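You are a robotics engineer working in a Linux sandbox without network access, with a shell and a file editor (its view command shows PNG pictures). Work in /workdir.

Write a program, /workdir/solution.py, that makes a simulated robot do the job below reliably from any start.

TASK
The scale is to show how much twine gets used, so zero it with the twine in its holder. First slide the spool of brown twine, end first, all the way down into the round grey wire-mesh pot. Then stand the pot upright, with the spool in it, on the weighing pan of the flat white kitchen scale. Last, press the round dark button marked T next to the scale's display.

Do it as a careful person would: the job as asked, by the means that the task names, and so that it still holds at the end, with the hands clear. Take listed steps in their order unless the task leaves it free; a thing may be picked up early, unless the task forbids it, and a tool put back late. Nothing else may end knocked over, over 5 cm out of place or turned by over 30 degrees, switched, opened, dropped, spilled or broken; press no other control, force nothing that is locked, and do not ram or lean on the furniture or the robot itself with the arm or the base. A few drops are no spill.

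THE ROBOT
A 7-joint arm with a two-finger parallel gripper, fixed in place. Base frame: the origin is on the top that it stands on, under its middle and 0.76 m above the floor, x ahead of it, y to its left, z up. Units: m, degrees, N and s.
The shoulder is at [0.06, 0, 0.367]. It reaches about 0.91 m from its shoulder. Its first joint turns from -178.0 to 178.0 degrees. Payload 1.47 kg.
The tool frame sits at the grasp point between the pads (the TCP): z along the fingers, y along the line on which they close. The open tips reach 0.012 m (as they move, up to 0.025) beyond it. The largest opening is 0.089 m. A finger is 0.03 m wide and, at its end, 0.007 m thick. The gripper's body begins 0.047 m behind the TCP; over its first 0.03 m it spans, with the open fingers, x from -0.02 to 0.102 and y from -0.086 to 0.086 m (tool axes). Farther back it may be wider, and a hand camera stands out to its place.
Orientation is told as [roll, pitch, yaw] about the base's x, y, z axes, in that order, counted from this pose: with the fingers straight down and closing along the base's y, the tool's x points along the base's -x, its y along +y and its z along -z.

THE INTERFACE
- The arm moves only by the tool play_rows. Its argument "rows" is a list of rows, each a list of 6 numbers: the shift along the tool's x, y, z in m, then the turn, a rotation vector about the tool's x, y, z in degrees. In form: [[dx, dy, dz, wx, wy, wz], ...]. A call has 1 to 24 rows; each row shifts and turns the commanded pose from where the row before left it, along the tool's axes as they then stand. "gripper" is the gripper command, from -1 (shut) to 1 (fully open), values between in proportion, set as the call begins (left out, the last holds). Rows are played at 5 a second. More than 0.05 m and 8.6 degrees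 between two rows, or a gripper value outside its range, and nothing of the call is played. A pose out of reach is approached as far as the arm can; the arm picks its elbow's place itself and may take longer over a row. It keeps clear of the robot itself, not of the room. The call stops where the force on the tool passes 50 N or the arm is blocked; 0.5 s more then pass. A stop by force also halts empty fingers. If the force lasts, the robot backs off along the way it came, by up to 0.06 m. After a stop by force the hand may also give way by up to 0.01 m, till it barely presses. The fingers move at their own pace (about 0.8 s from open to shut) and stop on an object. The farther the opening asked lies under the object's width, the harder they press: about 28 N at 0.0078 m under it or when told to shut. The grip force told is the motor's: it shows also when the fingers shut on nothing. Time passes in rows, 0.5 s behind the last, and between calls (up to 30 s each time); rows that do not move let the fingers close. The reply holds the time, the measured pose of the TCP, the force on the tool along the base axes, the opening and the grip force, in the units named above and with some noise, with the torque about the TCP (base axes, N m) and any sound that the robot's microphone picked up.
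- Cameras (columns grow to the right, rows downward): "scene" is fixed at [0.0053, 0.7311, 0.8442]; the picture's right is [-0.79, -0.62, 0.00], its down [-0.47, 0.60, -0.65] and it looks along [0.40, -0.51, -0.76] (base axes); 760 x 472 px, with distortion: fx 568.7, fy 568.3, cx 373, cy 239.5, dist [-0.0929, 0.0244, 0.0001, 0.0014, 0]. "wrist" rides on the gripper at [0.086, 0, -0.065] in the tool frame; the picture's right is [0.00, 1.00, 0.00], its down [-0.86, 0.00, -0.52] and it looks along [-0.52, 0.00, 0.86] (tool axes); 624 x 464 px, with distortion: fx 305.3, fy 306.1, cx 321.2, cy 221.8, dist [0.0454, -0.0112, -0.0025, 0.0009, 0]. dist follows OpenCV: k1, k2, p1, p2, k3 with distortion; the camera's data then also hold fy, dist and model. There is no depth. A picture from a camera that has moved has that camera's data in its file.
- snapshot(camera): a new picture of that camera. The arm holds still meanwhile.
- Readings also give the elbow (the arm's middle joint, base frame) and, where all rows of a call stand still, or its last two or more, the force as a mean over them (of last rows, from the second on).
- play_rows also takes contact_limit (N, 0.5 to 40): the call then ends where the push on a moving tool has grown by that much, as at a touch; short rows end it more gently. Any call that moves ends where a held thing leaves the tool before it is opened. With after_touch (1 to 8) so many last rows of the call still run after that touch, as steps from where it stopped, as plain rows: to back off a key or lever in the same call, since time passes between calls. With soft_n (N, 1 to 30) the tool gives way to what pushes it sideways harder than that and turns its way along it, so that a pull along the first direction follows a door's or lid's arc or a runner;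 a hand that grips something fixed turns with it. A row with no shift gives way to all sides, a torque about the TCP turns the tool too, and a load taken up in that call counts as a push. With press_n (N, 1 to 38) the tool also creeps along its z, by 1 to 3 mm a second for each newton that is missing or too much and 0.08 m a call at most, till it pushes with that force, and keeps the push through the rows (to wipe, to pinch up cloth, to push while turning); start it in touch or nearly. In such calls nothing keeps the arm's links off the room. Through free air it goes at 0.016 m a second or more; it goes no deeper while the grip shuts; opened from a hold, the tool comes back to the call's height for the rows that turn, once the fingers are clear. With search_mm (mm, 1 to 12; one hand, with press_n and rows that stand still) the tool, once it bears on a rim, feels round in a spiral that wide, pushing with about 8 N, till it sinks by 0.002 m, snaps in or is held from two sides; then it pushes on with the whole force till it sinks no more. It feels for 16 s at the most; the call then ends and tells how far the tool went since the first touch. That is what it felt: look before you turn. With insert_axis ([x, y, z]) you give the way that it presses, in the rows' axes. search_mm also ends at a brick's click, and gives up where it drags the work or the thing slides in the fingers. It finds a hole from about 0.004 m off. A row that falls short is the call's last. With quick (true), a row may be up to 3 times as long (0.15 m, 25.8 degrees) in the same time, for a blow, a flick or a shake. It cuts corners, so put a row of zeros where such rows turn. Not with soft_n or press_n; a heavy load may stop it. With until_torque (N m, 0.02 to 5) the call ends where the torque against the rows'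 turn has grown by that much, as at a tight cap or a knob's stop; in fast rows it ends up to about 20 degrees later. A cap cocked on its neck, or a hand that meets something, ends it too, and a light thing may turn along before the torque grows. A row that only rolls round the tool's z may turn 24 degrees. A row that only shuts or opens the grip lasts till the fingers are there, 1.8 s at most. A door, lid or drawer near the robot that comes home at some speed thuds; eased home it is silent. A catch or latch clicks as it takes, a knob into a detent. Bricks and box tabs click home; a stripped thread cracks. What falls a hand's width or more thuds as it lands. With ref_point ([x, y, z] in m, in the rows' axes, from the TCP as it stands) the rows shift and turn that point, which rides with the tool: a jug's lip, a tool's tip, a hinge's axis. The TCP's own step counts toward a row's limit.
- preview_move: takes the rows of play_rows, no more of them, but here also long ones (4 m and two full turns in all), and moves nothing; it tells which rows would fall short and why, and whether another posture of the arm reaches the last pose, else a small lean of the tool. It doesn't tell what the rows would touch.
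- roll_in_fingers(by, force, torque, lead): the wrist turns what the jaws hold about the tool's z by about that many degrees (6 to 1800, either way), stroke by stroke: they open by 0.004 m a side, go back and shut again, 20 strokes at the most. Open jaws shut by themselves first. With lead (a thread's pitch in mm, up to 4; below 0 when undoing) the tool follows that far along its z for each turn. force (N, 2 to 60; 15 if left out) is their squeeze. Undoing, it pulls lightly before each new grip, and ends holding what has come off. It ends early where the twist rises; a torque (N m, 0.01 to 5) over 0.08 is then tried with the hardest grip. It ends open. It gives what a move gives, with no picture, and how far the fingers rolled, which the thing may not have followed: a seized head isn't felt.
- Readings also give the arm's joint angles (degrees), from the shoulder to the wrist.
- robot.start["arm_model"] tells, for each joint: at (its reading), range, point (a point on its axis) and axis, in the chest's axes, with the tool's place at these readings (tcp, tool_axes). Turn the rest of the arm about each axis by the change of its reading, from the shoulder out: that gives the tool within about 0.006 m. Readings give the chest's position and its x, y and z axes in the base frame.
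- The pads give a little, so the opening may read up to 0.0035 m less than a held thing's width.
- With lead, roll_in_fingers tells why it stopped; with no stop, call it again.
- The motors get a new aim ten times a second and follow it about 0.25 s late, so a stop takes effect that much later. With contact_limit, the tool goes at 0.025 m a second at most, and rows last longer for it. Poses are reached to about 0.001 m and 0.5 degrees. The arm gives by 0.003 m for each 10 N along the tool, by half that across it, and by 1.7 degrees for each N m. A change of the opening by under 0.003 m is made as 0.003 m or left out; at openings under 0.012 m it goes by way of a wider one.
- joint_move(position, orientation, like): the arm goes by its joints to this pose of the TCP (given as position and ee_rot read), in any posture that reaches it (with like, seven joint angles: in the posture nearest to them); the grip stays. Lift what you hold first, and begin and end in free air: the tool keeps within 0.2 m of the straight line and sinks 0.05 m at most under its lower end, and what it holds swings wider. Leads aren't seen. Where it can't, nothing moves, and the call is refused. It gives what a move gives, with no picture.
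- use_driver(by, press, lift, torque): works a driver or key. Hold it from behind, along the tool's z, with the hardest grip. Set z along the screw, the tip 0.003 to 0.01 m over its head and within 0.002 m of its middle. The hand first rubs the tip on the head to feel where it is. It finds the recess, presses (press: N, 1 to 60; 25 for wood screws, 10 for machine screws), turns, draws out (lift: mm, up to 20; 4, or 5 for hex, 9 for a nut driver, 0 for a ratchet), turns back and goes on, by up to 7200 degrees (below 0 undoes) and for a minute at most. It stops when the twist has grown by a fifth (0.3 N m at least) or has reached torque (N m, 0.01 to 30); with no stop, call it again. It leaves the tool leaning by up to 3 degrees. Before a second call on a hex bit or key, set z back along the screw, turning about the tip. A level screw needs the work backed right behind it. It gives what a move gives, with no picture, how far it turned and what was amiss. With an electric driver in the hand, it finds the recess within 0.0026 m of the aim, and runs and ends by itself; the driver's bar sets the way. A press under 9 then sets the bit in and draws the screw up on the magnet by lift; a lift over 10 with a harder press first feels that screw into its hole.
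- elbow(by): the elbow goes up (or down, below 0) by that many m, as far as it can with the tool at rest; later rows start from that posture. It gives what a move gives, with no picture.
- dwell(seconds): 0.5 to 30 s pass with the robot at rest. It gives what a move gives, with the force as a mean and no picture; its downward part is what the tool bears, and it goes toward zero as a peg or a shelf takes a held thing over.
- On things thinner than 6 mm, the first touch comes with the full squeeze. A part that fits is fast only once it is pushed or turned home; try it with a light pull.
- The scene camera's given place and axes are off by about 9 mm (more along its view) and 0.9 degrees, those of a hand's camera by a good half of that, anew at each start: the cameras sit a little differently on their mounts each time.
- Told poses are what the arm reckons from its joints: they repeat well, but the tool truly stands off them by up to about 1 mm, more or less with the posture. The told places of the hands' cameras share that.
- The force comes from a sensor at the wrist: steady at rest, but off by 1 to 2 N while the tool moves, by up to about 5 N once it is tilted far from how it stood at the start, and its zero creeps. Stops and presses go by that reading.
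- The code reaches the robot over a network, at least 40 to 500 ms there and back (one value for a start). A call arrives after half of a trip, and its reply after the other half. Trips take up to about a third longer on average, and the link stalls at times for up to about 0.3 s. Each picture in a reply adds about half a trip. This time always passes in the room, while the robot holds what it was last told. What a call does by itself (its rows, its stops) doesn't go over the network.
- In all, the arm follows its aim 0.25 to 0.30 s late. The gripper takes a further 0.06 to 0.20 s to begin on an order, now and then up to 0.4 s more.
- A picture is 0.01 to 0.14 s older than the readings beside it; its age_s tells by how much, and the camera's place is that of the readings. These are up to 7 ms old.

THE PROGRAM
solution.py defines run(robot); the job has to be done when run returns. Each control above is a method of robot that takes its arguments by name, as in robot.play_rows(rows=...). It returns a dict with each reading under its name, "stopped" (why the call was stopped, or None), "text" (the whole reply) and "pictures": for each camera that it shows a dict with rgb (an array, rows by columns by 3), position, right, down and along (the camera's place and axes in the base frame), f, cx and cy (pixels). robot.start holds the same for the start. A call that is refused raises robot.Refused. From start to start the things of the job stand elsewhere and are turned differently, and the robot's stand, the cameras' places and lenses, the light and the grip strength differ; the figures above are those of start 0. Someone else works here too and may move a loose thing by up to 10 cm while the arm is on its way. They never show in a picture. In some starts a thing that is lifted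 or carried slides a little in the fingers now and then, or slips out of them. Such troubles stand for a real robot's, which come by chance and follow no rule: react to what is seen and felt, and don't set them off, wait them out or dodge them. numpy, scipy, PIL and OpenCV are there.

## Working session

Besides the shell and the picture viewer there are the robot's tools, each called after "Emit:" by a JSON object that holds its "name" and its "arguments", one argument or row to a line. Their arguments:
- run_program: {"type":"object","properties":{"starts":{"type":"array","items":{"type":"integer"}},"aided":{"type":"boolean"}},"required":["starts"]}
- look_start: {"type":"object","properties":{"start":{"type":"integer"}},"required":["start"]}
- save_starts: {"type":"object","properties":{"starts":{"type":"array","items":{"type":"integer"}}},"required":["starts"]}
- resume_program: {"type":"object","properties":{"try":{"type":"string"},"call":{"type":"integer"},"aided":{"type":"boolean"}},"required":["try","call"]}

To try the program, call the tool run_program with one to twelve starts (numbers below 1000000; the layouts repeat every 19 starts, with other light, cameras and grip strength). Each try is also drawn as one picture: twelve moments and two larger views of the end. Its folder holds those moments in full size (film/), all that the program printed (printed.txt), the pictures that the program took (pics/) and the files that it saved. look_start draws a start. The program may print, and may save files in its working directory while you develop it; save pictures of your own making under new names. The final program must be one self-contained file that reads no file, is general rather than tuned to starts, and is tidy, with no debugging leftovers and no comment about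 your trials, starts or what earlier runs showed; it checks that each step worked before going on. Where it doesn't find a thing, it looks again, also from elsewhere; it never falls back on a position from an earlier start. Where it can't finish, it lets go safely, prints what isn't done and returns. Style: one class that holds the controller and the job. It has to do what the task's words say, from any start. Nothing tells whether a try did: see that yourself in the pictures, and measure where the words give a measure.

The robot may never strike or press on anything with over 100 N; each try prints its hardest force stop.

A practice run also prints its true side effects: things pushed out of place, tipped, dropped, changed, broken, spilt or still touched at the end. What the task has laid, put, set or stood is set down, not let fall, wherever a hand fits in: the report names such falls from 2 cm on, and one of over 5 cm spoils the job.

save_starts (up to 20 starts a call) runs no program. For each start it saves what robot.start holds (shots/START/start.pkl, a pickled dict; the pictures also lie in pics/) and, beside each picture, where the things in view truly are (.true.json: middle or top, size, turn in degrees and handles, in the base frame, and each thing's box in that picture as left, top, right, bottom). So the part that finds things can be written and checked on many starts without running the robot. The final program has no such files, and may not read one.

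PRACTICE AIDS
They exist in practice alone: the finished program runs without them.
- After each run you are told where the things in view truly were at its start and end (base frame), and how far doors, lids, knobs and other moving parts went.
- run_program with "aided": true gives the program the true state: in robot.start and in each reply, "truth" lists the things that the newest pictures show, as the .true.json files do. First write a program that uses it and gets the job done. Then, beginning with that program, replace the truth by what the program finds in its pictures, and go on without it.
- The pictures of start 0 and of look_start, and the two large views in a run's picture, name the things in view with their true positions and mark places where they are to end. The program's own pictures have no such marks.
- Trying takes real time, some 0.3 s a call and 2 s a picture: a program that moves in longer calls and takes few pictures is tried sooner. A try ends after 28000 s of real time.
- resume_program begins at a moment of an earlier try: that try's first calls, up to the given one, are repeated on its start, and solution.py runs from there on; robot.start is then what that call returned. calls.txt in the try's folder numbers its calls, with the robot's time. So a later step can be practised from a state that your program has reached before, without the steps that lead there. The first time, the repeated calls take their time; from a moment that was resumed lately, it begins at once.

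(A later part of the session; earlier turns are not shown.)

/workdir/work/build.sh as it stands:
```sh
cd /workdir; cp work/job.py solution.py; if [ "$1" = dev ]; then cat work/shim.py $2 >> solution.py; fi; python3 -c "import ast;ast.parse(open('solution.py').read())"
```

```bash
cd /workdir && bash work/build.sh && wc -l solution.py && sed -n 1,380p work/job.py
```

```text
1098 solution.py
"""Put the spool of twine into the mesh pot, stand the pot on the kitchen scale, press T.

Lengths are in metres and angles in degrees.  A pose is (position, axes) of the tool, with the
tool's axes as columns.  The pot and the spool are each known by a centre and an axis; the scale
by [x, y, yaw], where x and y are those of its button.
"""
from types import SimpleNamespace as Record

import cv2
import numpy as np
from scipy.ndimage import maximum_filter
from scipy.optimize import least_squares, minimize
from scipy.spatial.transform import Rotation

UP = np.array([0.0, 0.0, 1.0])

# The things.  Heights along the pot and the spool count from their centres.
RADIUS = {'pot': 0.040, 'spool': 0.0325}
HALF_HEIGHT = {'pot': 0.049, 'spool': 0.056}
POT_FLOOR = 0.004
POT_RING_RADIUS, POT_RING_HALF_WIDTH = 0.0392, 0.0011
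POT_RING_HEIGHTS, POT_RING_HALF_HEIGHTS = (0.0465, -0.0430), (0.0032, 0.0032)
SPOOL_CORE_RADIUS, SPOOL_SHOULDER = 0.0145, 0.050
SPOOL_PROUD = POT_FLOOR + 2 * HALF_HEIGHT['spool'] - 2 * HALF_HEIGHT['pot']
SPOOL_PROFILE = ((0.0145, 0.056), (0.028, 0.0465), (0.0302, 0.0425), (0.0317, 0.030))

# The scale's top, from its middle, with x to the right of someone reading the display.
SCALE_HALF, SCALE_TOP, SCALE_CORNER = np.array([0.085, 0.110]), 0.018, 0.020
PAN_AT, PAN_HALF = np.array([0.0, 0.018]), np.array([0.073, 0.070])
DISPLAY_AT, DISPLAY_HALF = np.array([0.0, -0.086]), np.array([0.030, 0.012])
BUTTON_AT, BUTTON_RADIUS, BUTTON_TOP = np.array([0.055, -0.086]), 0.009, 0.021

# The robot.
FINGERS_DOWN = np.diag([-1.0, 1.0, -1.0])
FULL_OPENING = 0.0888
FINGER_HALF_WIDTH = 0.015
TIP_BY_OPENING = ((0.0, 0.030, 0.065, 0.080, 0.089), (0.0245, 0.0243, 0.0205, 0.016, 0.0125))
PAD_POINT = np.array([0.0, 0.0, 0.008])
WRIST_BEHIND, WRIST_ASIDE, WRIST_RANGE = 0.247, 0.076, (0.175, 0.641)
HAND_BALLS = ((0, 0.033, -0.07, 0.024), (0, -0.033, -0.07, 0.024), (0, 0, -0.07, 0.024),
              (0, 0, -0.12, 0.05), (0, 0, -0.17, 0.045), (0, 0, -0.23, 0.05),
              (0.086, 0, -0.067, 0.023), (0.06, 0, -0.10, 0.014), (-0.045, 0, -0.11, 0.025))
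PLATE_AT, PLATE_HALF = np.array([0.0, 0.05, 0.05]), np.array([0.13, 0.17, 0.05])
COLUMNS = ((0.06, 0.0, 0.065), (-0.10, 0.17, 0.035))

TRAVEL_HEIGHT = 0.24
CARRY_HEIGHT = 0.035
CLEARANCE = 0.024
SPOOL_GRIP_DEPTH = 0.027
POT_GRIP_HEIGHT = 0.029
GOOD_MATCH = {'pot': 0.62, 'spool': 0.74, 'scale': 0.50}


class TwineJob:
    """Sees, plans and moves; raises RuntimeError inside where the job cannot go on."""

    def __init__(self, robot):
        self.robot = robot
        self.readings = robot.start
        self.commanded = self.pose()
        self.shoulder = (np.array(robot.start['chest position'])
                         + np.array(robot.start['arm_model']['point'][1]) @ robot.start['chest axes'])
        self.mount = np.zeros(6)
        self.known = {}
        self.footings = []
        self.snags = []
        self.held = None
        self.to_do = ['put the spool into the pot', 'stand the pot on the pan', 'zero the scale']
        self.steps_done = 0

    # ------------------------------------------------------------------ the job

    def run(self):
        try:
            self.work()
            print('Done: the spool is in the pot, the pot is on the pan, and the scale is zeroed.')
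        except (RuntimeError, self.robot.Refused) as trouble:
            self.let_go_safely()
            print(f'Stopped, because {trouble}. Not done: {"; ".join(self.to_do[self.steps_done:])}.')

    def work(self):
        """Looks at how things stand and does the first step that is still open, until none is."""
        view = self.digest(self.robot.start['pictures']['scene'])
        for kind in ('pot', 'spool', 'scale'):
            for guess in self.sightings(kind, view)[:1]:
                self.known[kind] = guess
        self.unfold(self.pose()[0])
        self.calibrate()
        self.locate('scale')
        for _ in range(20):
            view = self.locate('pot')
            if self.lies(self.known['pot']):
                self.steps_done = 0
                self.stand_pot_up()
            elif not self.spool_is_seated(view) or self.steps_done < 1:
                self.steps_done = 0
                self.steps_done += self.fill_pot()
            elif not self.pot_is_on_pan() or self.steps_done < 2:
                self.steps_done = 1
                self.steps_done += self.move_pot_to_pan()
            elif self.steps_done < 3:
                self.steps_done += self.zero_scale()
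            else:
                return
        raise RuntimeError('it kept going wrong')

    def fill_pot(self):
        """Slides the spool into the pot.  A spool that lies is only stood up, to be gripped anew."""
        if 'spool' not in self.parts('pot'):
            self.locate('spool')
        if not self.pick('spool', None if self.lies(self.known['spool']) else self.seat()):
            return False
        if self.held.direct and self.carry(self.seat(), self.above_rim()) and self.slide_in():
            return True
        return self.set_aside()

    def slide_in(self):
        """Lines the held spool up with the pot, lowers it as far as the fingers can go, lets go."""
        for _ in range(5):
            view = self.look()
            self.measure_held_spool(view)
            aimed_at = self.known['pot']
            pot = self.find_pot_past_spool(view)
            if pot is None or pot.axis[2] < 0.98:
                return False
            self.known['pot'] = pot
            position, axes = self.pose()
            high = self.upright_pose(self.held, self.at(pot.centre, self.above_rim()), self.spin(position, axes))
            settled = self.apart(pot, aimed_at) < 0.006 and np.linalg.norm(high[0] - position) < 0.012
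            if not self.move(high, speed=0.06):
                return False
            if not settled:
                continue
            seated = self.upright_pose(self.held, self.seat(), self.spin(*high))
            touched = self.feel((seated[0] - 0.004 * UP, seated[1]), 3)
            if not self.held:
                return False
            if touched and self.pose()[0][2] - seated[0][2] < 0.02:
                self.release()
                return True
            if not self.move(high, speed=0.06):
                return False
        return False

    def move_pot_to_pan(self):
        if not self.pick('pot', self.stand_on_pan()):
            return False
        for _ in range(3):
            target = self.stand_on_pan()
            if not (self.held.direct and self.carry(target, target[2] + CLEARANCE)):
                break
            for scale in self.sightings('scale', self.look(), GOOD_MATCH['scale'] - 0.05)[:1]:
                self.known['scale'] = scale
            if np.linalg.norm(self.stand_on_pan() - target) < 0.012:
                return self.set_down(target) or self.set_aside()
        return self.set_aside()

    def stand_pot_up(self):
        pot = self.known['pot']
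        if not self.mouth_is_ahead(pot):
            pot.axis = -pot.axis
        if self.pick('pot', None):
            self.set_aside()

    def zero_scale(self):
        for force in (6, 12, 22, 35):
            self.locate('scale')
            if not self.pot_is_on_pan():
                return False
            clicked = self.press_button(force)
            zero = self.display_shows_zero()
            if zero or (zero is None and clicked):
                return True
        raise RuntimeError('the display did not go to zero')

    def press_button(self, force):
        """Presses straight down with an edge of the shut fingertips; tells if the button gave."""
        button = self.on_scale(self.known['scale'].place, BUTTON_AT, BUTTON_TOP)
        edge = np.array([-FINGER_HALF_WIDTH, 0, self.tip(0)])
        options = []
        for lean in range(20, 66, 5):
            for spin in range(-60, 61, 15):
                axes = self.attitude(button, lean, spin)
                touch = button - axes @ edge
                way = [(touch + 0.012 * UP - back * axes[:, 2] + back * UP, axes) for back in (0.12, 0.05, 0)]
                strain = max(self.strain(pose, 0, ['scale']) for pose in way + [(touch, axes)])
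                options.append((strain, way + [(touch - 0.004 * UP, axes)], None))
        way, _ = self.first_in_reach(options)
        if way is None:
            raise RuntimeError('the button is out of reach')
        self.grip(0)
        clicked = False
        if self.travel(way[0]) and self.move(way[1], speed=0.08) and not self.feel(way[2], 4):
            stroke = (way[3][0] - force * 0.0005 * UP, way[3][1])
            rows = self.rows(self.path(self.commanded, stroke, 0.001))[:23]
            rows.append([*(0.012 * UP @ stroke[1]), 0, 0, 0])
            self.play(rows, contact_limit=force, after_touch=1)
            self.commanded = self.pose()
            clicked = 'click' in self.readings['text']
        self.move(way[1], speed=0.08)
        self.move(way[0])
        self.grip(FULL_OPENING)
        return clicked

    def let_go_safely(self):
        try:
            self.set_aside()
        except (RuntimeError, self.robot.Refused):
            pass
        try:
            position, axes = self.pose()
            if self.held:
                self.feel((self.at(position, 0.03), axes), 3)
            self.release()
        except (RuntimeError, self.robot.Refused):
            print('The hand could not be drawn clear.')

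    def seat(self):
        return self.known['pot'].centre + (HALF_HEIGHT['spool'] + POT_FLOOR - HALF_HEIGHT['pot']) * UP

    def above_rim(self):
        return self.known['pot'].centre[2] + HALF_HEIGHT['pot'] + HALF_HEIGHT['spool'] + CLEARANCE

    def stand_on_pan(self):
        return self.on_scale(self.known['scale'].place, PAN_AT, SCALE_TOP + HALF_HEIGHT['pot'])

    def pot_is_on_pan(self):
        pot = self.known['pot']
        offset = self.from_scale(pot.centre)[:2] - PAN_AT
        return pot.axis[2] > 0.99 and bool(np.all(np.abs(offset) < PAN_HALF - RADIUS['pot'] - 0.005))

    # ------------------------------------------------------------------ picking and placing

    def pick(self, kind, target):
        """Grips a thing so that it can be stood at target, or failing that somewhere handier."""
        thing = self.known[kind]
        way, held = self.plan_pick(kind, [] if target is None else [target])
        direct = way is not None
        if not direct:
            way, held = self.plan_pick(kind, self.free_spots(kind))
        if way is None:
            raise RuntimeError(f'the {kind} cannot be gripped where it is')
        ready, grasp = way[1:3]
        if not self.travel(way[0]) or self.feel(ready, 4):
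            return self.give_up_way(grasp)
        now = self.look_again(kind)
        if now is None or self.apart(now, thing) > 0.008:
            return self.back_off()
        self.known[kind] = now
        shift = now.centre - thing.centre
        ready, grasp = (ready[0] + shift, ready[1]), (grasp[0] + shift, grasp[1])
        if not self.move(ready, speed=0.05) or self.feel(grasp, 3):
            return self.give_up_way(grasp)
        if not self.still_there(kind, self.look()):
            return self.back_off()
        width = 2 * RADIUS[kind]
        self.grip(width - 0.013)
        if abs(self.readings['width'] - width) > 0.006 or self.readings['finger_force'] < 5:
            return self.give_up_way(grasp)
        held.kind, held.direct = kind, direct
        self.held = held
        for part in self.parts(kind):
            del self.known[part]
        self.move((grasp[0] + CARRY_HEIGHT * UP, grasp[1]), speed=0.06)
        return self.held is not None

    def give_up_way(self, grasp):
        """Notes a grip that could not be made, so that the next plan differs, and backs off."""
        self.snags.append(grasp[0] - WRIST_BEHIND * grasp[1][:, 2] + 0.05 * grasp[1][:, 0])
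        return self.back_off()

    def plan_pick(self, kind, targets):
        """The easiest way to the thing whose grip also serves at one of the targets."""
        thing = self.known[kind]
        options = []
        for lean in range(-75, 76, 5) if self.lies(thing) else range(-30, 51, 5):
            held = self.hold_for(kind, lean)
            ends = [self.plan_place(kind, held, target) for target in targets]
            end_strain, end = min(ends, key=lambda e: e[0], default=(np.inf, None))
            if end_strain == np.inf:
                continue
            for way_up in ((1, -1) if self.lies(thing) and kind == 'spool' else (1,)):
                frame = self.frame(way_up * thing.axis)
                for roll in range(0, 360, 10):
                    axes = frame @ self.turn('z', roll) @ self.turn('y', -lean) @ np.diag([1.0, -1.0, -1.0])
                    if axes[2, 2] > -0.55 or abs(axes[2, 1]) > 0.45:
                        continue
                    grasp = thing.centre - axes @ held.centre
                    ready = self.drawn_back((grasp, axes))[0]
                    way = [(p, axes) for p in (self.at(ready, TRAVEL_HEIGHT), ready, grasp, grasp + 0.06 * UP)]
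                    strain = max(self.strain(pose, FULL_OPENING, self.parts(kind)) for pose in way[1:3])
                    wrist = grasp - WRIST_BEHIND * axes[:, 2] + 0.05 * axes[:, 0]
                    strain += sum(4 * self.ramp(np.linalg.norm(wrist - snag), 0.08, 0) for snag in self.snags)
                    options.append((strain + end_strain, way + end, held))
        return self.first_in_reach(options)

    def plan_place(self, kind, held, target):
        """Strain and poses, above and down, for the easiest way to stand a held thing at target."""
        into_pot = kind == 'spool' and np.allclose(target, self.seat())
        ignore = self.parts(kind) + ['pot'] * into_pot
        options = []
        for spin in range(-135, 136, 15):
            down = self.upright_pose(held, target, spin)
            above = down[0] + (0.12 if into_pot else CARRY_HEIGHT) * UP, down[1]
            strain = max(self.strain(pose, FULL_OPENING, ignore) for pose in (above, down, self.drawn_back(down)))
            options.append((strain, [above, down]))
        return min(options, key=lambda option: option[0])

    def hold_for(self, kind, lean):
        """Where a thing lies in the tool's frame when gripped with the fingers leaning to its axis.

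        The spool is taken near its top, as the fingers do not fit between it and the pot's wall.
        """
        sine, cosine = np.sin(np.radians(lean)), np.cos(np.radians(lean))
        axis = np.array([sine, 0, -cosine])
        height = POT_GRIP_HEIGHT
        if kind == 'spool':
            depth = SPOOL_GRIP_DEPTH
            if self.known[kind].in_pot:
                depth = min(depth, self.known[kind].centre[2] - self.seat()[2] + SPOOL_PROUD - 0.002)
            overhang = (self.tip(2 * RADIUS[kind]) - PAD_POINT[2]) * cosine + FINGER_HALF_WIDTH * abs(sine)
            height = HALF_HEIGHT[kind] - depth + overhang
        return Record(centre=PAD_POINT - height * axis, axis=axis)

    def upright_pose(self, held, centre, spin):
        axes = self.attitude(centre, np.degrees(np.arctan2(held.axis[0], -held.axis[2])), spin)
        return centre - axes @ held.centre, axes

    def carry(self, target, height):
        """Brings the held thing upright to this height over target, no higher on the way than need be."""
        strain, poses = self.plan_place(self.held.kind, self.held, target)
        if strain == np.inf:
            return False
        end = self.upright_pose(self.held, self.at(target, height), self.spin(*poses[1]))
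        way = [self.commanded] + self.path(self.commanded, end, 0.02, around=True)
        least = np.array([self.lowest_clear_height(pose) for pose in way])
        steps = np.abs(np.subtract.outer(range(len(way)), range(len(way))))
        heights = (least - 0.018 * np.maximum(steps - 1, 0)).max(axis=1)
        return self.move(end, speed=0.14, via=[(self.at(p, z), axes) for (p, axes), z in zip(way, heights)])

    def lowest_clear_height(self, pose):
        """The least height of the tool, over this place, at which hand and held thing touch nothing."""
        position, axes = pose
        kind, angles = self.held.kind, np.arange(12) * np.pi / 6
        ring = RADIUS[kind] * np.c_[np.cos(angles), np.sin(angles)] @ self.frame(self.held.axis)[:, :2].T
        skin = np.vstack([self.held.centre + ring + share * HALF_HEIGHT[kind] * self.held.axis for share in (-1, 0, 1)])
        balls = np.vstack([np.c_[skin, np.full(len(skin), CLEARANCE - 0.001)],
                           self.hand_balls(2 * RADIUS[kind]) + [0, 0, 0, 0.006]])
        centres = self.at(position, 0) + balls[:, :3] @ axes.T
        for height in np.arange(max(balls[:, 3] - centres[:, 2]) + 0.005, 0.3, 0.004):
            if np.all(self.gaps(centres + height * UP) > balls[:, 3]):
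                return height
        return 0.3

    def set_down(self, target):
        """Lowers the held thing until it is borne, then lets go."""
        position, axes = self.pose()
        down = self.upright_pose(self.held, target - 0.008 * UP, self.spin(position, axes))
        kind, held = self.held.kind, self.held
        if self.feel((self.at(position, down[0][2]), axes), 3) and self.held:
            position, axes = self.pose()
            self.release()
            self.known[kind] = self.thing(position + axes @ held.centre, UP)
            return True
        return False

    def set_aside(self):
        """Stands whatever is held on the table.  Returns False, as that completes no step."""
        for spot in self.free_spots(self.held.kind) if self.held else ():
            if self.held and self.carry(spot, spot[2] + CLEARANCE):
                self.set_down(spot)
        if self.held:
            raise RuntimeError(f'there is no room to set the {self.held.kind} down')
        return False

    def free_spots(self, kind):
        """Clear places at an easy distance, between places where things have stood on the table."""
        ignore = self.parts(kind)
        here = self.known[kind].centre if kind in self.known else self.pose()[0]
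        spots = [self.at(a + share * (b - a), HALF_HEIGHT[kind]) for i, a in enumerate(self.footings)
```

```bash
cd /workdir && sed -n 380,760p work/job.py
```

```text
        spots = [self.at(a + share * (b - a), HALF_HEIGHT[kind]) for i, a in enumerate(self.footings)
                 for b in self.footings[:i] for share in np.linspace(0, 1, 11)]
        spots = [spot for spot in spots if self.gaps(self.at(spot, 0.01)[None], ignore)[0] > RADIUS[kind] + 0.035]
        spots.sort(key=lambda spot: abs(self.distance_out(spot) - 0.45) + 1.5 * np.linalg.norm(spot - here))
        chosen = []
        for spot in spots:
            if all(np.linalg.norm(spot - other) > 0.05 for other in chosen):
                chosen.append(spot)
        return chosen[:4]

    def release(self):
        self.held = None
        self.back_off()

    def back_off(self):
        """Opens and draws the fingers off whatever is between them."""
        self.grip(FULL_OPENING)
        if self.pose()[0][2] < TRAVEL_HEIGHT - 0.02:
            self.move(self.drawn_back(self.pose()), speed=0.06)
        return False

    @staticmethod
    def drawn_back(pose):
        position, axes = pose
        return position - 0.045 * axes[:, 2] + 0.025 * UP, axes

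    def parts(self, kind):
        """What goes along when a thing is moved."""
        filled = kind == 'pot' and 'spool' in self.known and self.known['spool'].in_pot
        return ['pot', 'spool'] if filled else [kind]

    # ------------------------------------------------------------------ reach and room

    def strain(self, pose, opening, ignore=()):
        """How awkward a pose is; infinite where it is out of reach or the hand has no room."""
        position, axes = pose
        outward = self.turn('z', self.bearing(position))[:, 0] + 0.5 * UP
        aside = self.unit(outward - (outward @ axes[:, 2]) * axes[:, 2])
        stretch = np.linalg.norm(position - WRIST_BEHIND * axes[:, 2] - WRIST_ASIDE * aside - self.shoulder)
        spin = self.spin(position, axes)
        if not WRIST_RANGE[0] < stretch < WRIST_RANGE[1] or abs(spin) > 150:
            return np.inf
        balls = self.hand_balls(opening)
        centres = position + balls[:, :3] @ axes.T
        room = (np.minimum(self.gaps(centres, ignore), centres[:, 2] + 0.005) - balls[:, 3]).min()
        if room < 0.004:
            return np.inf
        tilt = np.degrees(np.arccos(np.clip(-axes[2, 2], -1, 1)))
        return ((spin / 70) ** 2 + (tilt / 35) ** 2 + 4 * self.ramp(room, 0.025, 0.004) ** 2
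                + 2 * self.ramp(stretch, WRIST_RANGE[1] - 0.025, WRIST_RANGE[1]) ** 2
                + 2 * self.ramp(stretch, WRIST_RANGE[0] + 0.03, WRIST_RANGE[0]) ** 2)

    def hand_balls(self, opening):
        """The hand as balls, [x, y, z, radius] in the tool's frame."""
        tip, half = self.tip(opening), opening / 2
        finger = [(x, half + 0.0035, tip - 0.004, 0.005) for x in (-0.011, 0.011)]
        finger += [(x, half + 0.007, tip - 0.03, 0.009) for x in (-0.008, 0.008)]
        finger += [(0, 0.033 + 0.8 * half, tip - 0.062, 0.017)]
        return np.vstack([finger, np.array(finger) * [1, -1, 1, 1], HAND_BALLS])

    def gaps(self, points, ignore=()):
        """Distance of each point to the nearest of the robot's stand and the known things."""
        def outside(excess):
            return np.linalg.norm(np.maximum(excess, 0), axis=1)

        gaps = [outside(np.abs(points - PLATE_AT) - PLATE_HALF)]
        gaps += [np.hypot(points[:, 0] - x, points[:, 1] - y) - radius for x, y, radius in COLUMNS]
        for kind, thing in self.known.items():
            if kind in ignore:
                continue
            if kind == 'scale':
                gaps.append(outside(np.abs(self.from_scale(points)) - [*SCALE_HALF, SCALE_TOP]))
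            else:
                along = (points - thing.centre) @ thing.axis
                across = np.linalg.norm(points - thing.centre - along[:, None] * thing.axis, axis=1)
                gaps.append(outside(np.c_[across - RADIUS[kind], np.abs(along) - HALF_HEIGHT[kind]]))
        return np.min(gaps, axis=0)

    def first_in_reach(self, options):
        """Of (strain, waypoints, extra) options, one with little strain that the arm can follow."""
        options = sorted((option for option in options if option[0] < np.inf), key=lambda option: option[0])
        for rank in np.unique(np.geomspace(1, len(options), 70).round().astype(int)) if options else ():
            _, way, extra = options[rank - 1]
            poses = [self.commanded]
            for pose in way:
                poses += self.path(poses[-1], pose, 0.2, around=True, turn=45)
            rows = self.rows(poses[1:])
            if len(rows) <= 24 and 'would fall short' not in self.robot.preview_move(rows=rows)['text']:
                return way, extra
        return None, None

    # ------------------------------------------------------------------ moving

    def pose(self):
        axes = Rotation.from_euler('xyz', self.readings['ee_rot'], degrees=True).as_matrix() @ FINGERS_DOWN
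        return np.array(self.readings['position'], float), axes

    def attitude(self, point, lean, spin=0):
        """Tool axes with the camera facing away from the shoulder, turned by spin, fingers leaning out."""
        return self.turn('z', self.bearing(point) + spin) @ self.turn('y', -lean) @ np.diag([1.0, -1.0, -1.0])

    def bearing(self, point):
        return np.degrees(np.arctan2(point[1] - self.shoulder[1], point[0] - self.shoulder[0]))

    def distance_out(self, point):
        return np.hypot(point[0] - self.shoulder[0], point[1] - self.shoulder[1])

    def spin(self, position, axes):
        return (np.degrees(np.arctan2(axes[0, 1], -axes[1, 1])) - self.bearing(position) + 180) % 360 - 180

    def path(self, start, end, step, around=False, turn=6.0):
        """Poses from start to end: straight, or around the robot's own column."""
        swing = self.bearing(end[0]) - self.bearing(start[0])
        heading = swing + self.spin(*end) - self.spin(*start)
        rest = Rotation.from_matrix(start[1].T @ self.turn('z', -heading) @ end[1]).as_rotvec()
        swing *= around
        first, last = start[0] - self.shoulder, self.turn('z', -swing) @ (end[0] - self.shoulder)
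        length = np.hypot(np.linalg.norm(last - first),
                          np.radians(swing) * max(self.distance_out(start[0]), self.distance_out(end[0])))
        count = int(max(1, np.ceil(length / step), np.ceil((abs(heading) + np.degrees(np.linalg.norm(rest))) / turn)))
        return [(self.shoulder + self.turn('z', share * swing) @ (first + share * (last - first)),
                 self.turn('z', share * heading) @ start[1] @ Rotation.from_rotvec(share * rest).as_matrix())
                for share in np.arange(1, count + 1) / count]

    def rows(self, poses):
        rows = []
        for (here, axes), (there, next_axes) in zip([self.commanded] + poses, poses):
            turn = Rotation.from_matrix(axes.T @ next_axes).as_rotvec(degrees=True)
            rows.append([*((there - here) @ axes), *turn])
        return rows

    def play(self, rows, **options):
        """Plays rows; tells whether they all ran.  A thing that has slipped out is given up."""
        rows = [[float(value) for value in row] for row in rows]
        for first in range(0, len(rows), 24):
            self.readings = self.robot.play_rows(rows=rows[first:first + 24], **options)
            lost = self.held and ('left the tool' in self.readings['text']
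                                  or self.readings['width'] < 2 * RADIUS[self.held.kind] - 0.009)
            if lost or self.readings['stopped']:
                self.commanded = self.pose()
                if lost:
                    self.note_slip()
                return False
        return True

    def note_slip(self):
        position, axes = self.pose()
        kind = self.held.kind
        self.known[kind] = self.thing(self.at(position + axes @ self.held.centre, HALF_HEIGHT[kind]), UP)
        self.release()
        self.robot.dwell(seconds=1.5)

    def move(self, pose, speed=0.2, around=False, via=()):
        """Goes to a pose through free air; tells whether the tool got there with what it held."""
        for waypoints in ([*via, pose], [pose]):
            poses = [self.commanded]
            for waypoint in waypoints:
                poses += self.path(poses[-1], waypoint, speed / 5, around)
            if not self.play(self.rows(poses[1:])):
                return False
            position, axes = self.pose()
            miss = np.linalg.norm(position - pose[0]), Rotation.from_matrix(axes.T @ pose[1]).magnitude()
            if miss[0] < 0.0016 and miss[1] < np.radians(0.9):
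                self.commanded = pose
                return True
            self.commanded = position, axes
            if via and miss[0] > 0.02:
                break
        return miss[0] < 0.004 and miss[1] < np.radians(2)

    def feel(self, pose, force):
        """Creeps straight to a pose; tells whether something stopped the tool on the way."""
        if not self.play(self.rows(self.path(self.commanded, pose, 0.005, turn=1.0)), contact_limit=force):
            return True
        arrived = np.linalg.norm(self.pose()[0] - pose[0]) < 0.004
        self.commanded = pose if arrived else self.pose()
        return not arrived

    def travel(self, pose):
        """Goes to a pose by way of a height that clears the things on the table."""
        position, axes = self.commanded
        if position[2] < TRAVEL_HEIGHT - 0.015:
            self.move((self.at(position, TRAVEL_HEIGHT), axes))
        if abs(self.bearing(pose[0]) - self.readings['joint angles'][0]) > 65:
            self.unfold(pose[0])
        high = self.at(pose[0], max(pose[0][2], TRAVEL_HEIGHT)), pose[1]
        arrived = self.move(high, around=True)
        if not arrived and not self.readings['stopped']:
            self.unfold(pose[0])
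            arrived = self.move(high, around=True)
        return arrived and (pose[0][2] >= TRAVEL_HEIGHT or self.move(pose))

    def unfold(self, point):
        """Rises and takes the plain posture, elbow up and camera outward, facing a point."""
        position, axes = self.pose()
        self.move((self.at(position, 0.33), axes))
        start, end = np.clip([self.bearing(position), self.bearing(point)], -135, 135)
        for bearing in np.linspace(end, start, int(np.ceil(abs(end - start) / 70 + 0.7)))[::-1]:
            home = self.at(self.shoulder + 0.40 * self.turn('z', bearing)[:, 0], 0.33)
            orientation = Rotation.from_matrix(self.attitude(home, 0) @ FINGERS_DOWN).as_euler('xyz', degrees=True)
            self.readings = self.robot.joint_move(position=home.tolist(), orientation=orientation.tolist(),
                                                  like=[float(bearing), 0, 0, 120, 0, 60, 0])
            self.commanded = self.pose()

    def grip(self, opening):
        if opening < FULL_OPENING or self.readings['width'] < FULL_OPENING - 0.001:
            self.play([[0] * 6] * 3, gripper=2 * opening / FULL_OPENING - 1)

    def hover(self, point, spin=0, aside=0.0):
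        """Goes where the hand's camera has a good view of a point on the table."""
        options = []
        for lean in range(-30, 56, 5):
            axes = self.attitude(point, lean, spin)
            position = self.at(point, 0.06) - 0.18 * axes[:, 2] + aside * axes[:, 1]
            pose = self.at(position, max(position[2], TRAVEL_HEIGHT)), axes
            options.append((self.strain(pose, FULL_OPENING), pose))
        strain, pose = min(options, key=lambda option: option[0])
        return strain < np.inf and self.travel(pose)

    # ------------------------------------------------------------------ looking

    def look(self, camera='wrist'):
        shot = self.robot.snapshot(camera=camera)['pictures'][camera]
        return self.digest(shot, self.mount, blur=2.0) if camera == 'wrist' else self.digest(shot)

    def locate(self, kind):
        """Finds a thing and measures it from above; returns the view in which it was measured."""
        for guess in self.guesses(kind):
            for _ in range(3):
                self.hover(guess.centre)
                view = self.look()
                found = self.sightings(kind, view, GOOD_MATCH[kind])
                if not found:
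                    break
                thing = min(found, key=lambda one: 0.5 * np.linalg.norm(one.centre - guess.centre) - one.match)
                if np.linalg.norm((thing.centre - guess.centre)[:2]) < 0.05:
                    self.known[kind] = thing
                    if thing.axis[2] > 0.99 and all(np.linalg.norm(thing.centre - p) > 0.05 for p in self.footings):
                        self.footings.append(thing.centre)
                    return view
                guess = thing
        raise RuntimeError(f'the {kind} is nowhere to be seen')

    def guesses(self, kind):
        """Where to look: where it last was, then what the fixed camera and a look round suggest."""
        last = self.known.get(kind)
        if last:
            yield last
        yield from self.sightings(kind, self.look('scene'), GOOD_MATCH[kind] - 0.1)[:2]
        bearing = self.bearing(last.centre if last else self.pose()[0])
        for angle in sorted(range(-120, 121, 40), key=lambda angle: abs(angle - bearing)):
            point = self.at(self.shoulder + 0.40 * self.turn('z', angle)[:, 0], 0.38)
            if self.travel((point, self.attitude(point, 38))):
                for camera in ('wrist', 'scene'):
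                    yield from self.sightings(kind, self.look(camera), GOOD_MATCH[kind] - 0.05)[:1]

    def look_again(self, kind):
        """The thing as seen from here, or None if it is not about where it was."""
        thing = self.known[kind]
        view = self.look()
        if kind == 'pot':
            now = self.fit_pot(view, thing.centre, thing.axis)
        elif thing.in_pot:
            now = self.fit_spool_in_pot(view)
        else:
            now = self.fit_spool(view, thing.centre, thing.axis)
        now.axis = now.axis * np.sign(now.axis @ thing.axis)
        return now if now.match > GOOD_MATCH[kind] - 0.15 else None

    def still_there(self, kind, view):
        thing = self.known[kind]
        if kind == 'pot':
            return self.pot_match(view, thing.centre, thing.axis) > 0.25
        return self.spool_quality(view, thing.centre, thing.axis) > 0.55

    def calibrate(self):
        """Works out how the hand's camera really sits, from views of the pot from three sides."""
        for _ in range(4):
            self.mount = np.zeros(6)
            views = [self.locate('pot')]
            pot = self.known['pot']
            for spin, aside in ((-75, 0.05), (75, -0.05)):
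                if self.hover(pot.centre, spin, aside) or self.hover(pot.centre, spin / 2):
                    views.append(self.look())
            found = [(view, self.sightings('pot', view, GOOD_MATCH['pot'] - 0.1)) for view in views]
            seen = [(view, (pots[0].ranged - view.origin) @ view.axes) for view, pots in found if pots]

            def misfit(x):
                errors = [x[:3] / [0.005, 0.005, 0.010], x[3:6] / np.radians(0.4)]
                for view, point in seen:
                    expected = (np.array([*x[6:], pot.centre[2]]) - view.origin) @ view.axes
                    error = Rotation.from_rotvec(x[3:6]).apply(point) + x[:3] - expected
                    ray = self.unit(point)
                    errors += [(error - (error @ ray) * ray) / 0.0007, [error @ ray / 0.002]]
                return np.concatenate(errors)

            fit = least_squares(misfit, [0] * 6 + [*pot.centre[:2]])
            if len(seen) == 3 and np.abs(fit.fun).max() < 4:
                self.mount = fit.x[:6]
                pot.centre[:2] = fit.x[6:]
                return
        raise RuntimeError('the views of the pot do not agree')

    def sightings(self, kind, view, least=0.4):
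        """The things of a kind that a picture seems to show, the likeliest first."""
        found = {'pot': self.find_pots, 'spool': self.find_spools, 'scale': self.find_scales}[kind](view)
        return sorted((one for one in found if one.match > least), key=lambda one: -one.match)

    # ------------------------------------------------------------------ seeing the pot

    def pot_rings(self, axis, count):
        """Points on the rim and on the foot ring, from the centre, with tangents and outward normals."""
        angles = np.arange(2 * count) * 2 * np.pi / count
        outward = np.c_[np.cos(angles), np.sin(angles)] @ self.frame(axis)[:, :2].T
        points = POT_RING_RADIUS * outward + np.outer(np.repeat(POT_RING_HEIGHTS, count), axis)
        return np.float32(points), np.float32(np.cross(axis, outward)), outward

    def pot_match(self, view, centres, axis, count=60):
        """How much of the pot's two rings shows as edges, leaving out what twine hides."""
        points, tangents, _ = self.pot_rings(axis, count)
        support, free = self.edge_support(view, view.wide_edges, np.float32(centres)[..., None, :] + points, tangents)
        return (support * free).sum(axis=-1) / np.maximum(free.sum(axis=-1), 1.3 * count)

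    def find_pots(self, view):
        found = self.search_pot(view, [UP], HALF_HEIGHT['pot'], 0.003)
        if max((pot.match for pot in found), default=0) < GOOD_MATCH['pot']:
            level = [self.turn('z', yaw)[:, 0] for yaw in range(0, 180, 12)]
            found += self.search_pot(view, level, RADIUS['pot'], 0.005)
        return found

    def search_pot(self, view, axes, height, step):
        grid, shown = self.table_grid(view, height, step)
        if not shown.any():
            return []
        parts = np.array_split(grid[shown], shown.sum() // 4000 + 1)
        scores = np.zeros((len(axes), *shown.shape))
        for score, axis in zip(scores, axes):
            score[shown] = np.concatenate([self.pot_match(view, part, axis, 20) for part in parts])
        return [self.fit_pot(view, grid[i].astype(float), axes[scores[:, i[0], i[1]].argmax()])
                for i in self.peaks(scores.max(axis=0), 4, 9)]

    def fit_pot(self, view, centre, axis):
        """Fits the rings roughly in any pose, then finely, and rests the pot on what is under it."""
        frame = self.frame(axis)
        shifts = np.c_[np.eye(3)[:, :2], self.unit(centre - view.origin)]

        def placed(x):
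            return centre + shifts @ x[:3], self.unit(frame @ [x[3], x[4], 1])

        def score(x):
            return self.pot_match(view, *placed(x)) - (x[2] / 0.12) ** 2 - (x[3] ** 2 + x[4] ** 2)

        x, match = self.climb(score, [0.002, 0.002, 0.005, 0.03, 0.03])
        if axis[2] == 1:
            upright, upright_match = self.climb(lambda x: score(np.r_[x, 0, 0]), [0.002, 0.002, 0.005])
            if upright_match > match - 0.1:
                x, match = np.r_[upright, 0, 0], upright_match
        centre, axis = placed(x)
        if abs(axis[2]) < 0.2:
            axis = self.unit(axis * [1, 1, 0])
        ranged = self.fit_ring_edges(view, centre, axis) if match > 0.4 else centre
        height = HALF_HEIGHT['pot'] * abs(axis[2]) + RADIUS['pot'] * np.hypot(*axis[:2])
        if 'scale' in self.known and np.all(np.abs(self.from_scale(ranged)[:2]) < SCALE_HALF):
            height += SCALE_TOP
        ray = ranged + POT_RING_HEIGHTS[0] * axis[2] * axis - view.origin
        pot = self.thing(ranged + ray * (height - ranged[2]) / ray[2], axis, match)
        pot.ranged = ranged
        return pot

    def fit_ring_edges(self, view, centre, axis):
        """The centre at which both edges of each ring show best."""
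        count = 60
        points, tangents, outward = self.pot_rings(axis, count)
        ray = centre + POT_RING_HEIGHTS[0] * axis[2] * axis - view.origin
        across = self.unit(np.cross(tangents, centre + points - view.origin))
        half = (POT_RING_HALF_WIDTH * np.abs((across * outward).sum(axis=1))
                + np.repeat(POT_RING_HALF_HEIGHTS, count) * np.abs(across @ axis))
        edges = np.float32([points + side * half[:, None] * across for side in (1, -1)])
        weights = np.repeat([1.0, 0.5 if axis[2] > 0.7 else 1.0], count)
        for step, reach in ((0.0007, 5), (0.0002, 4)):
            lattice = np.mgrid[(slice(-reach, reach + 1),) * 3].reshape(3, -1).T * step
```

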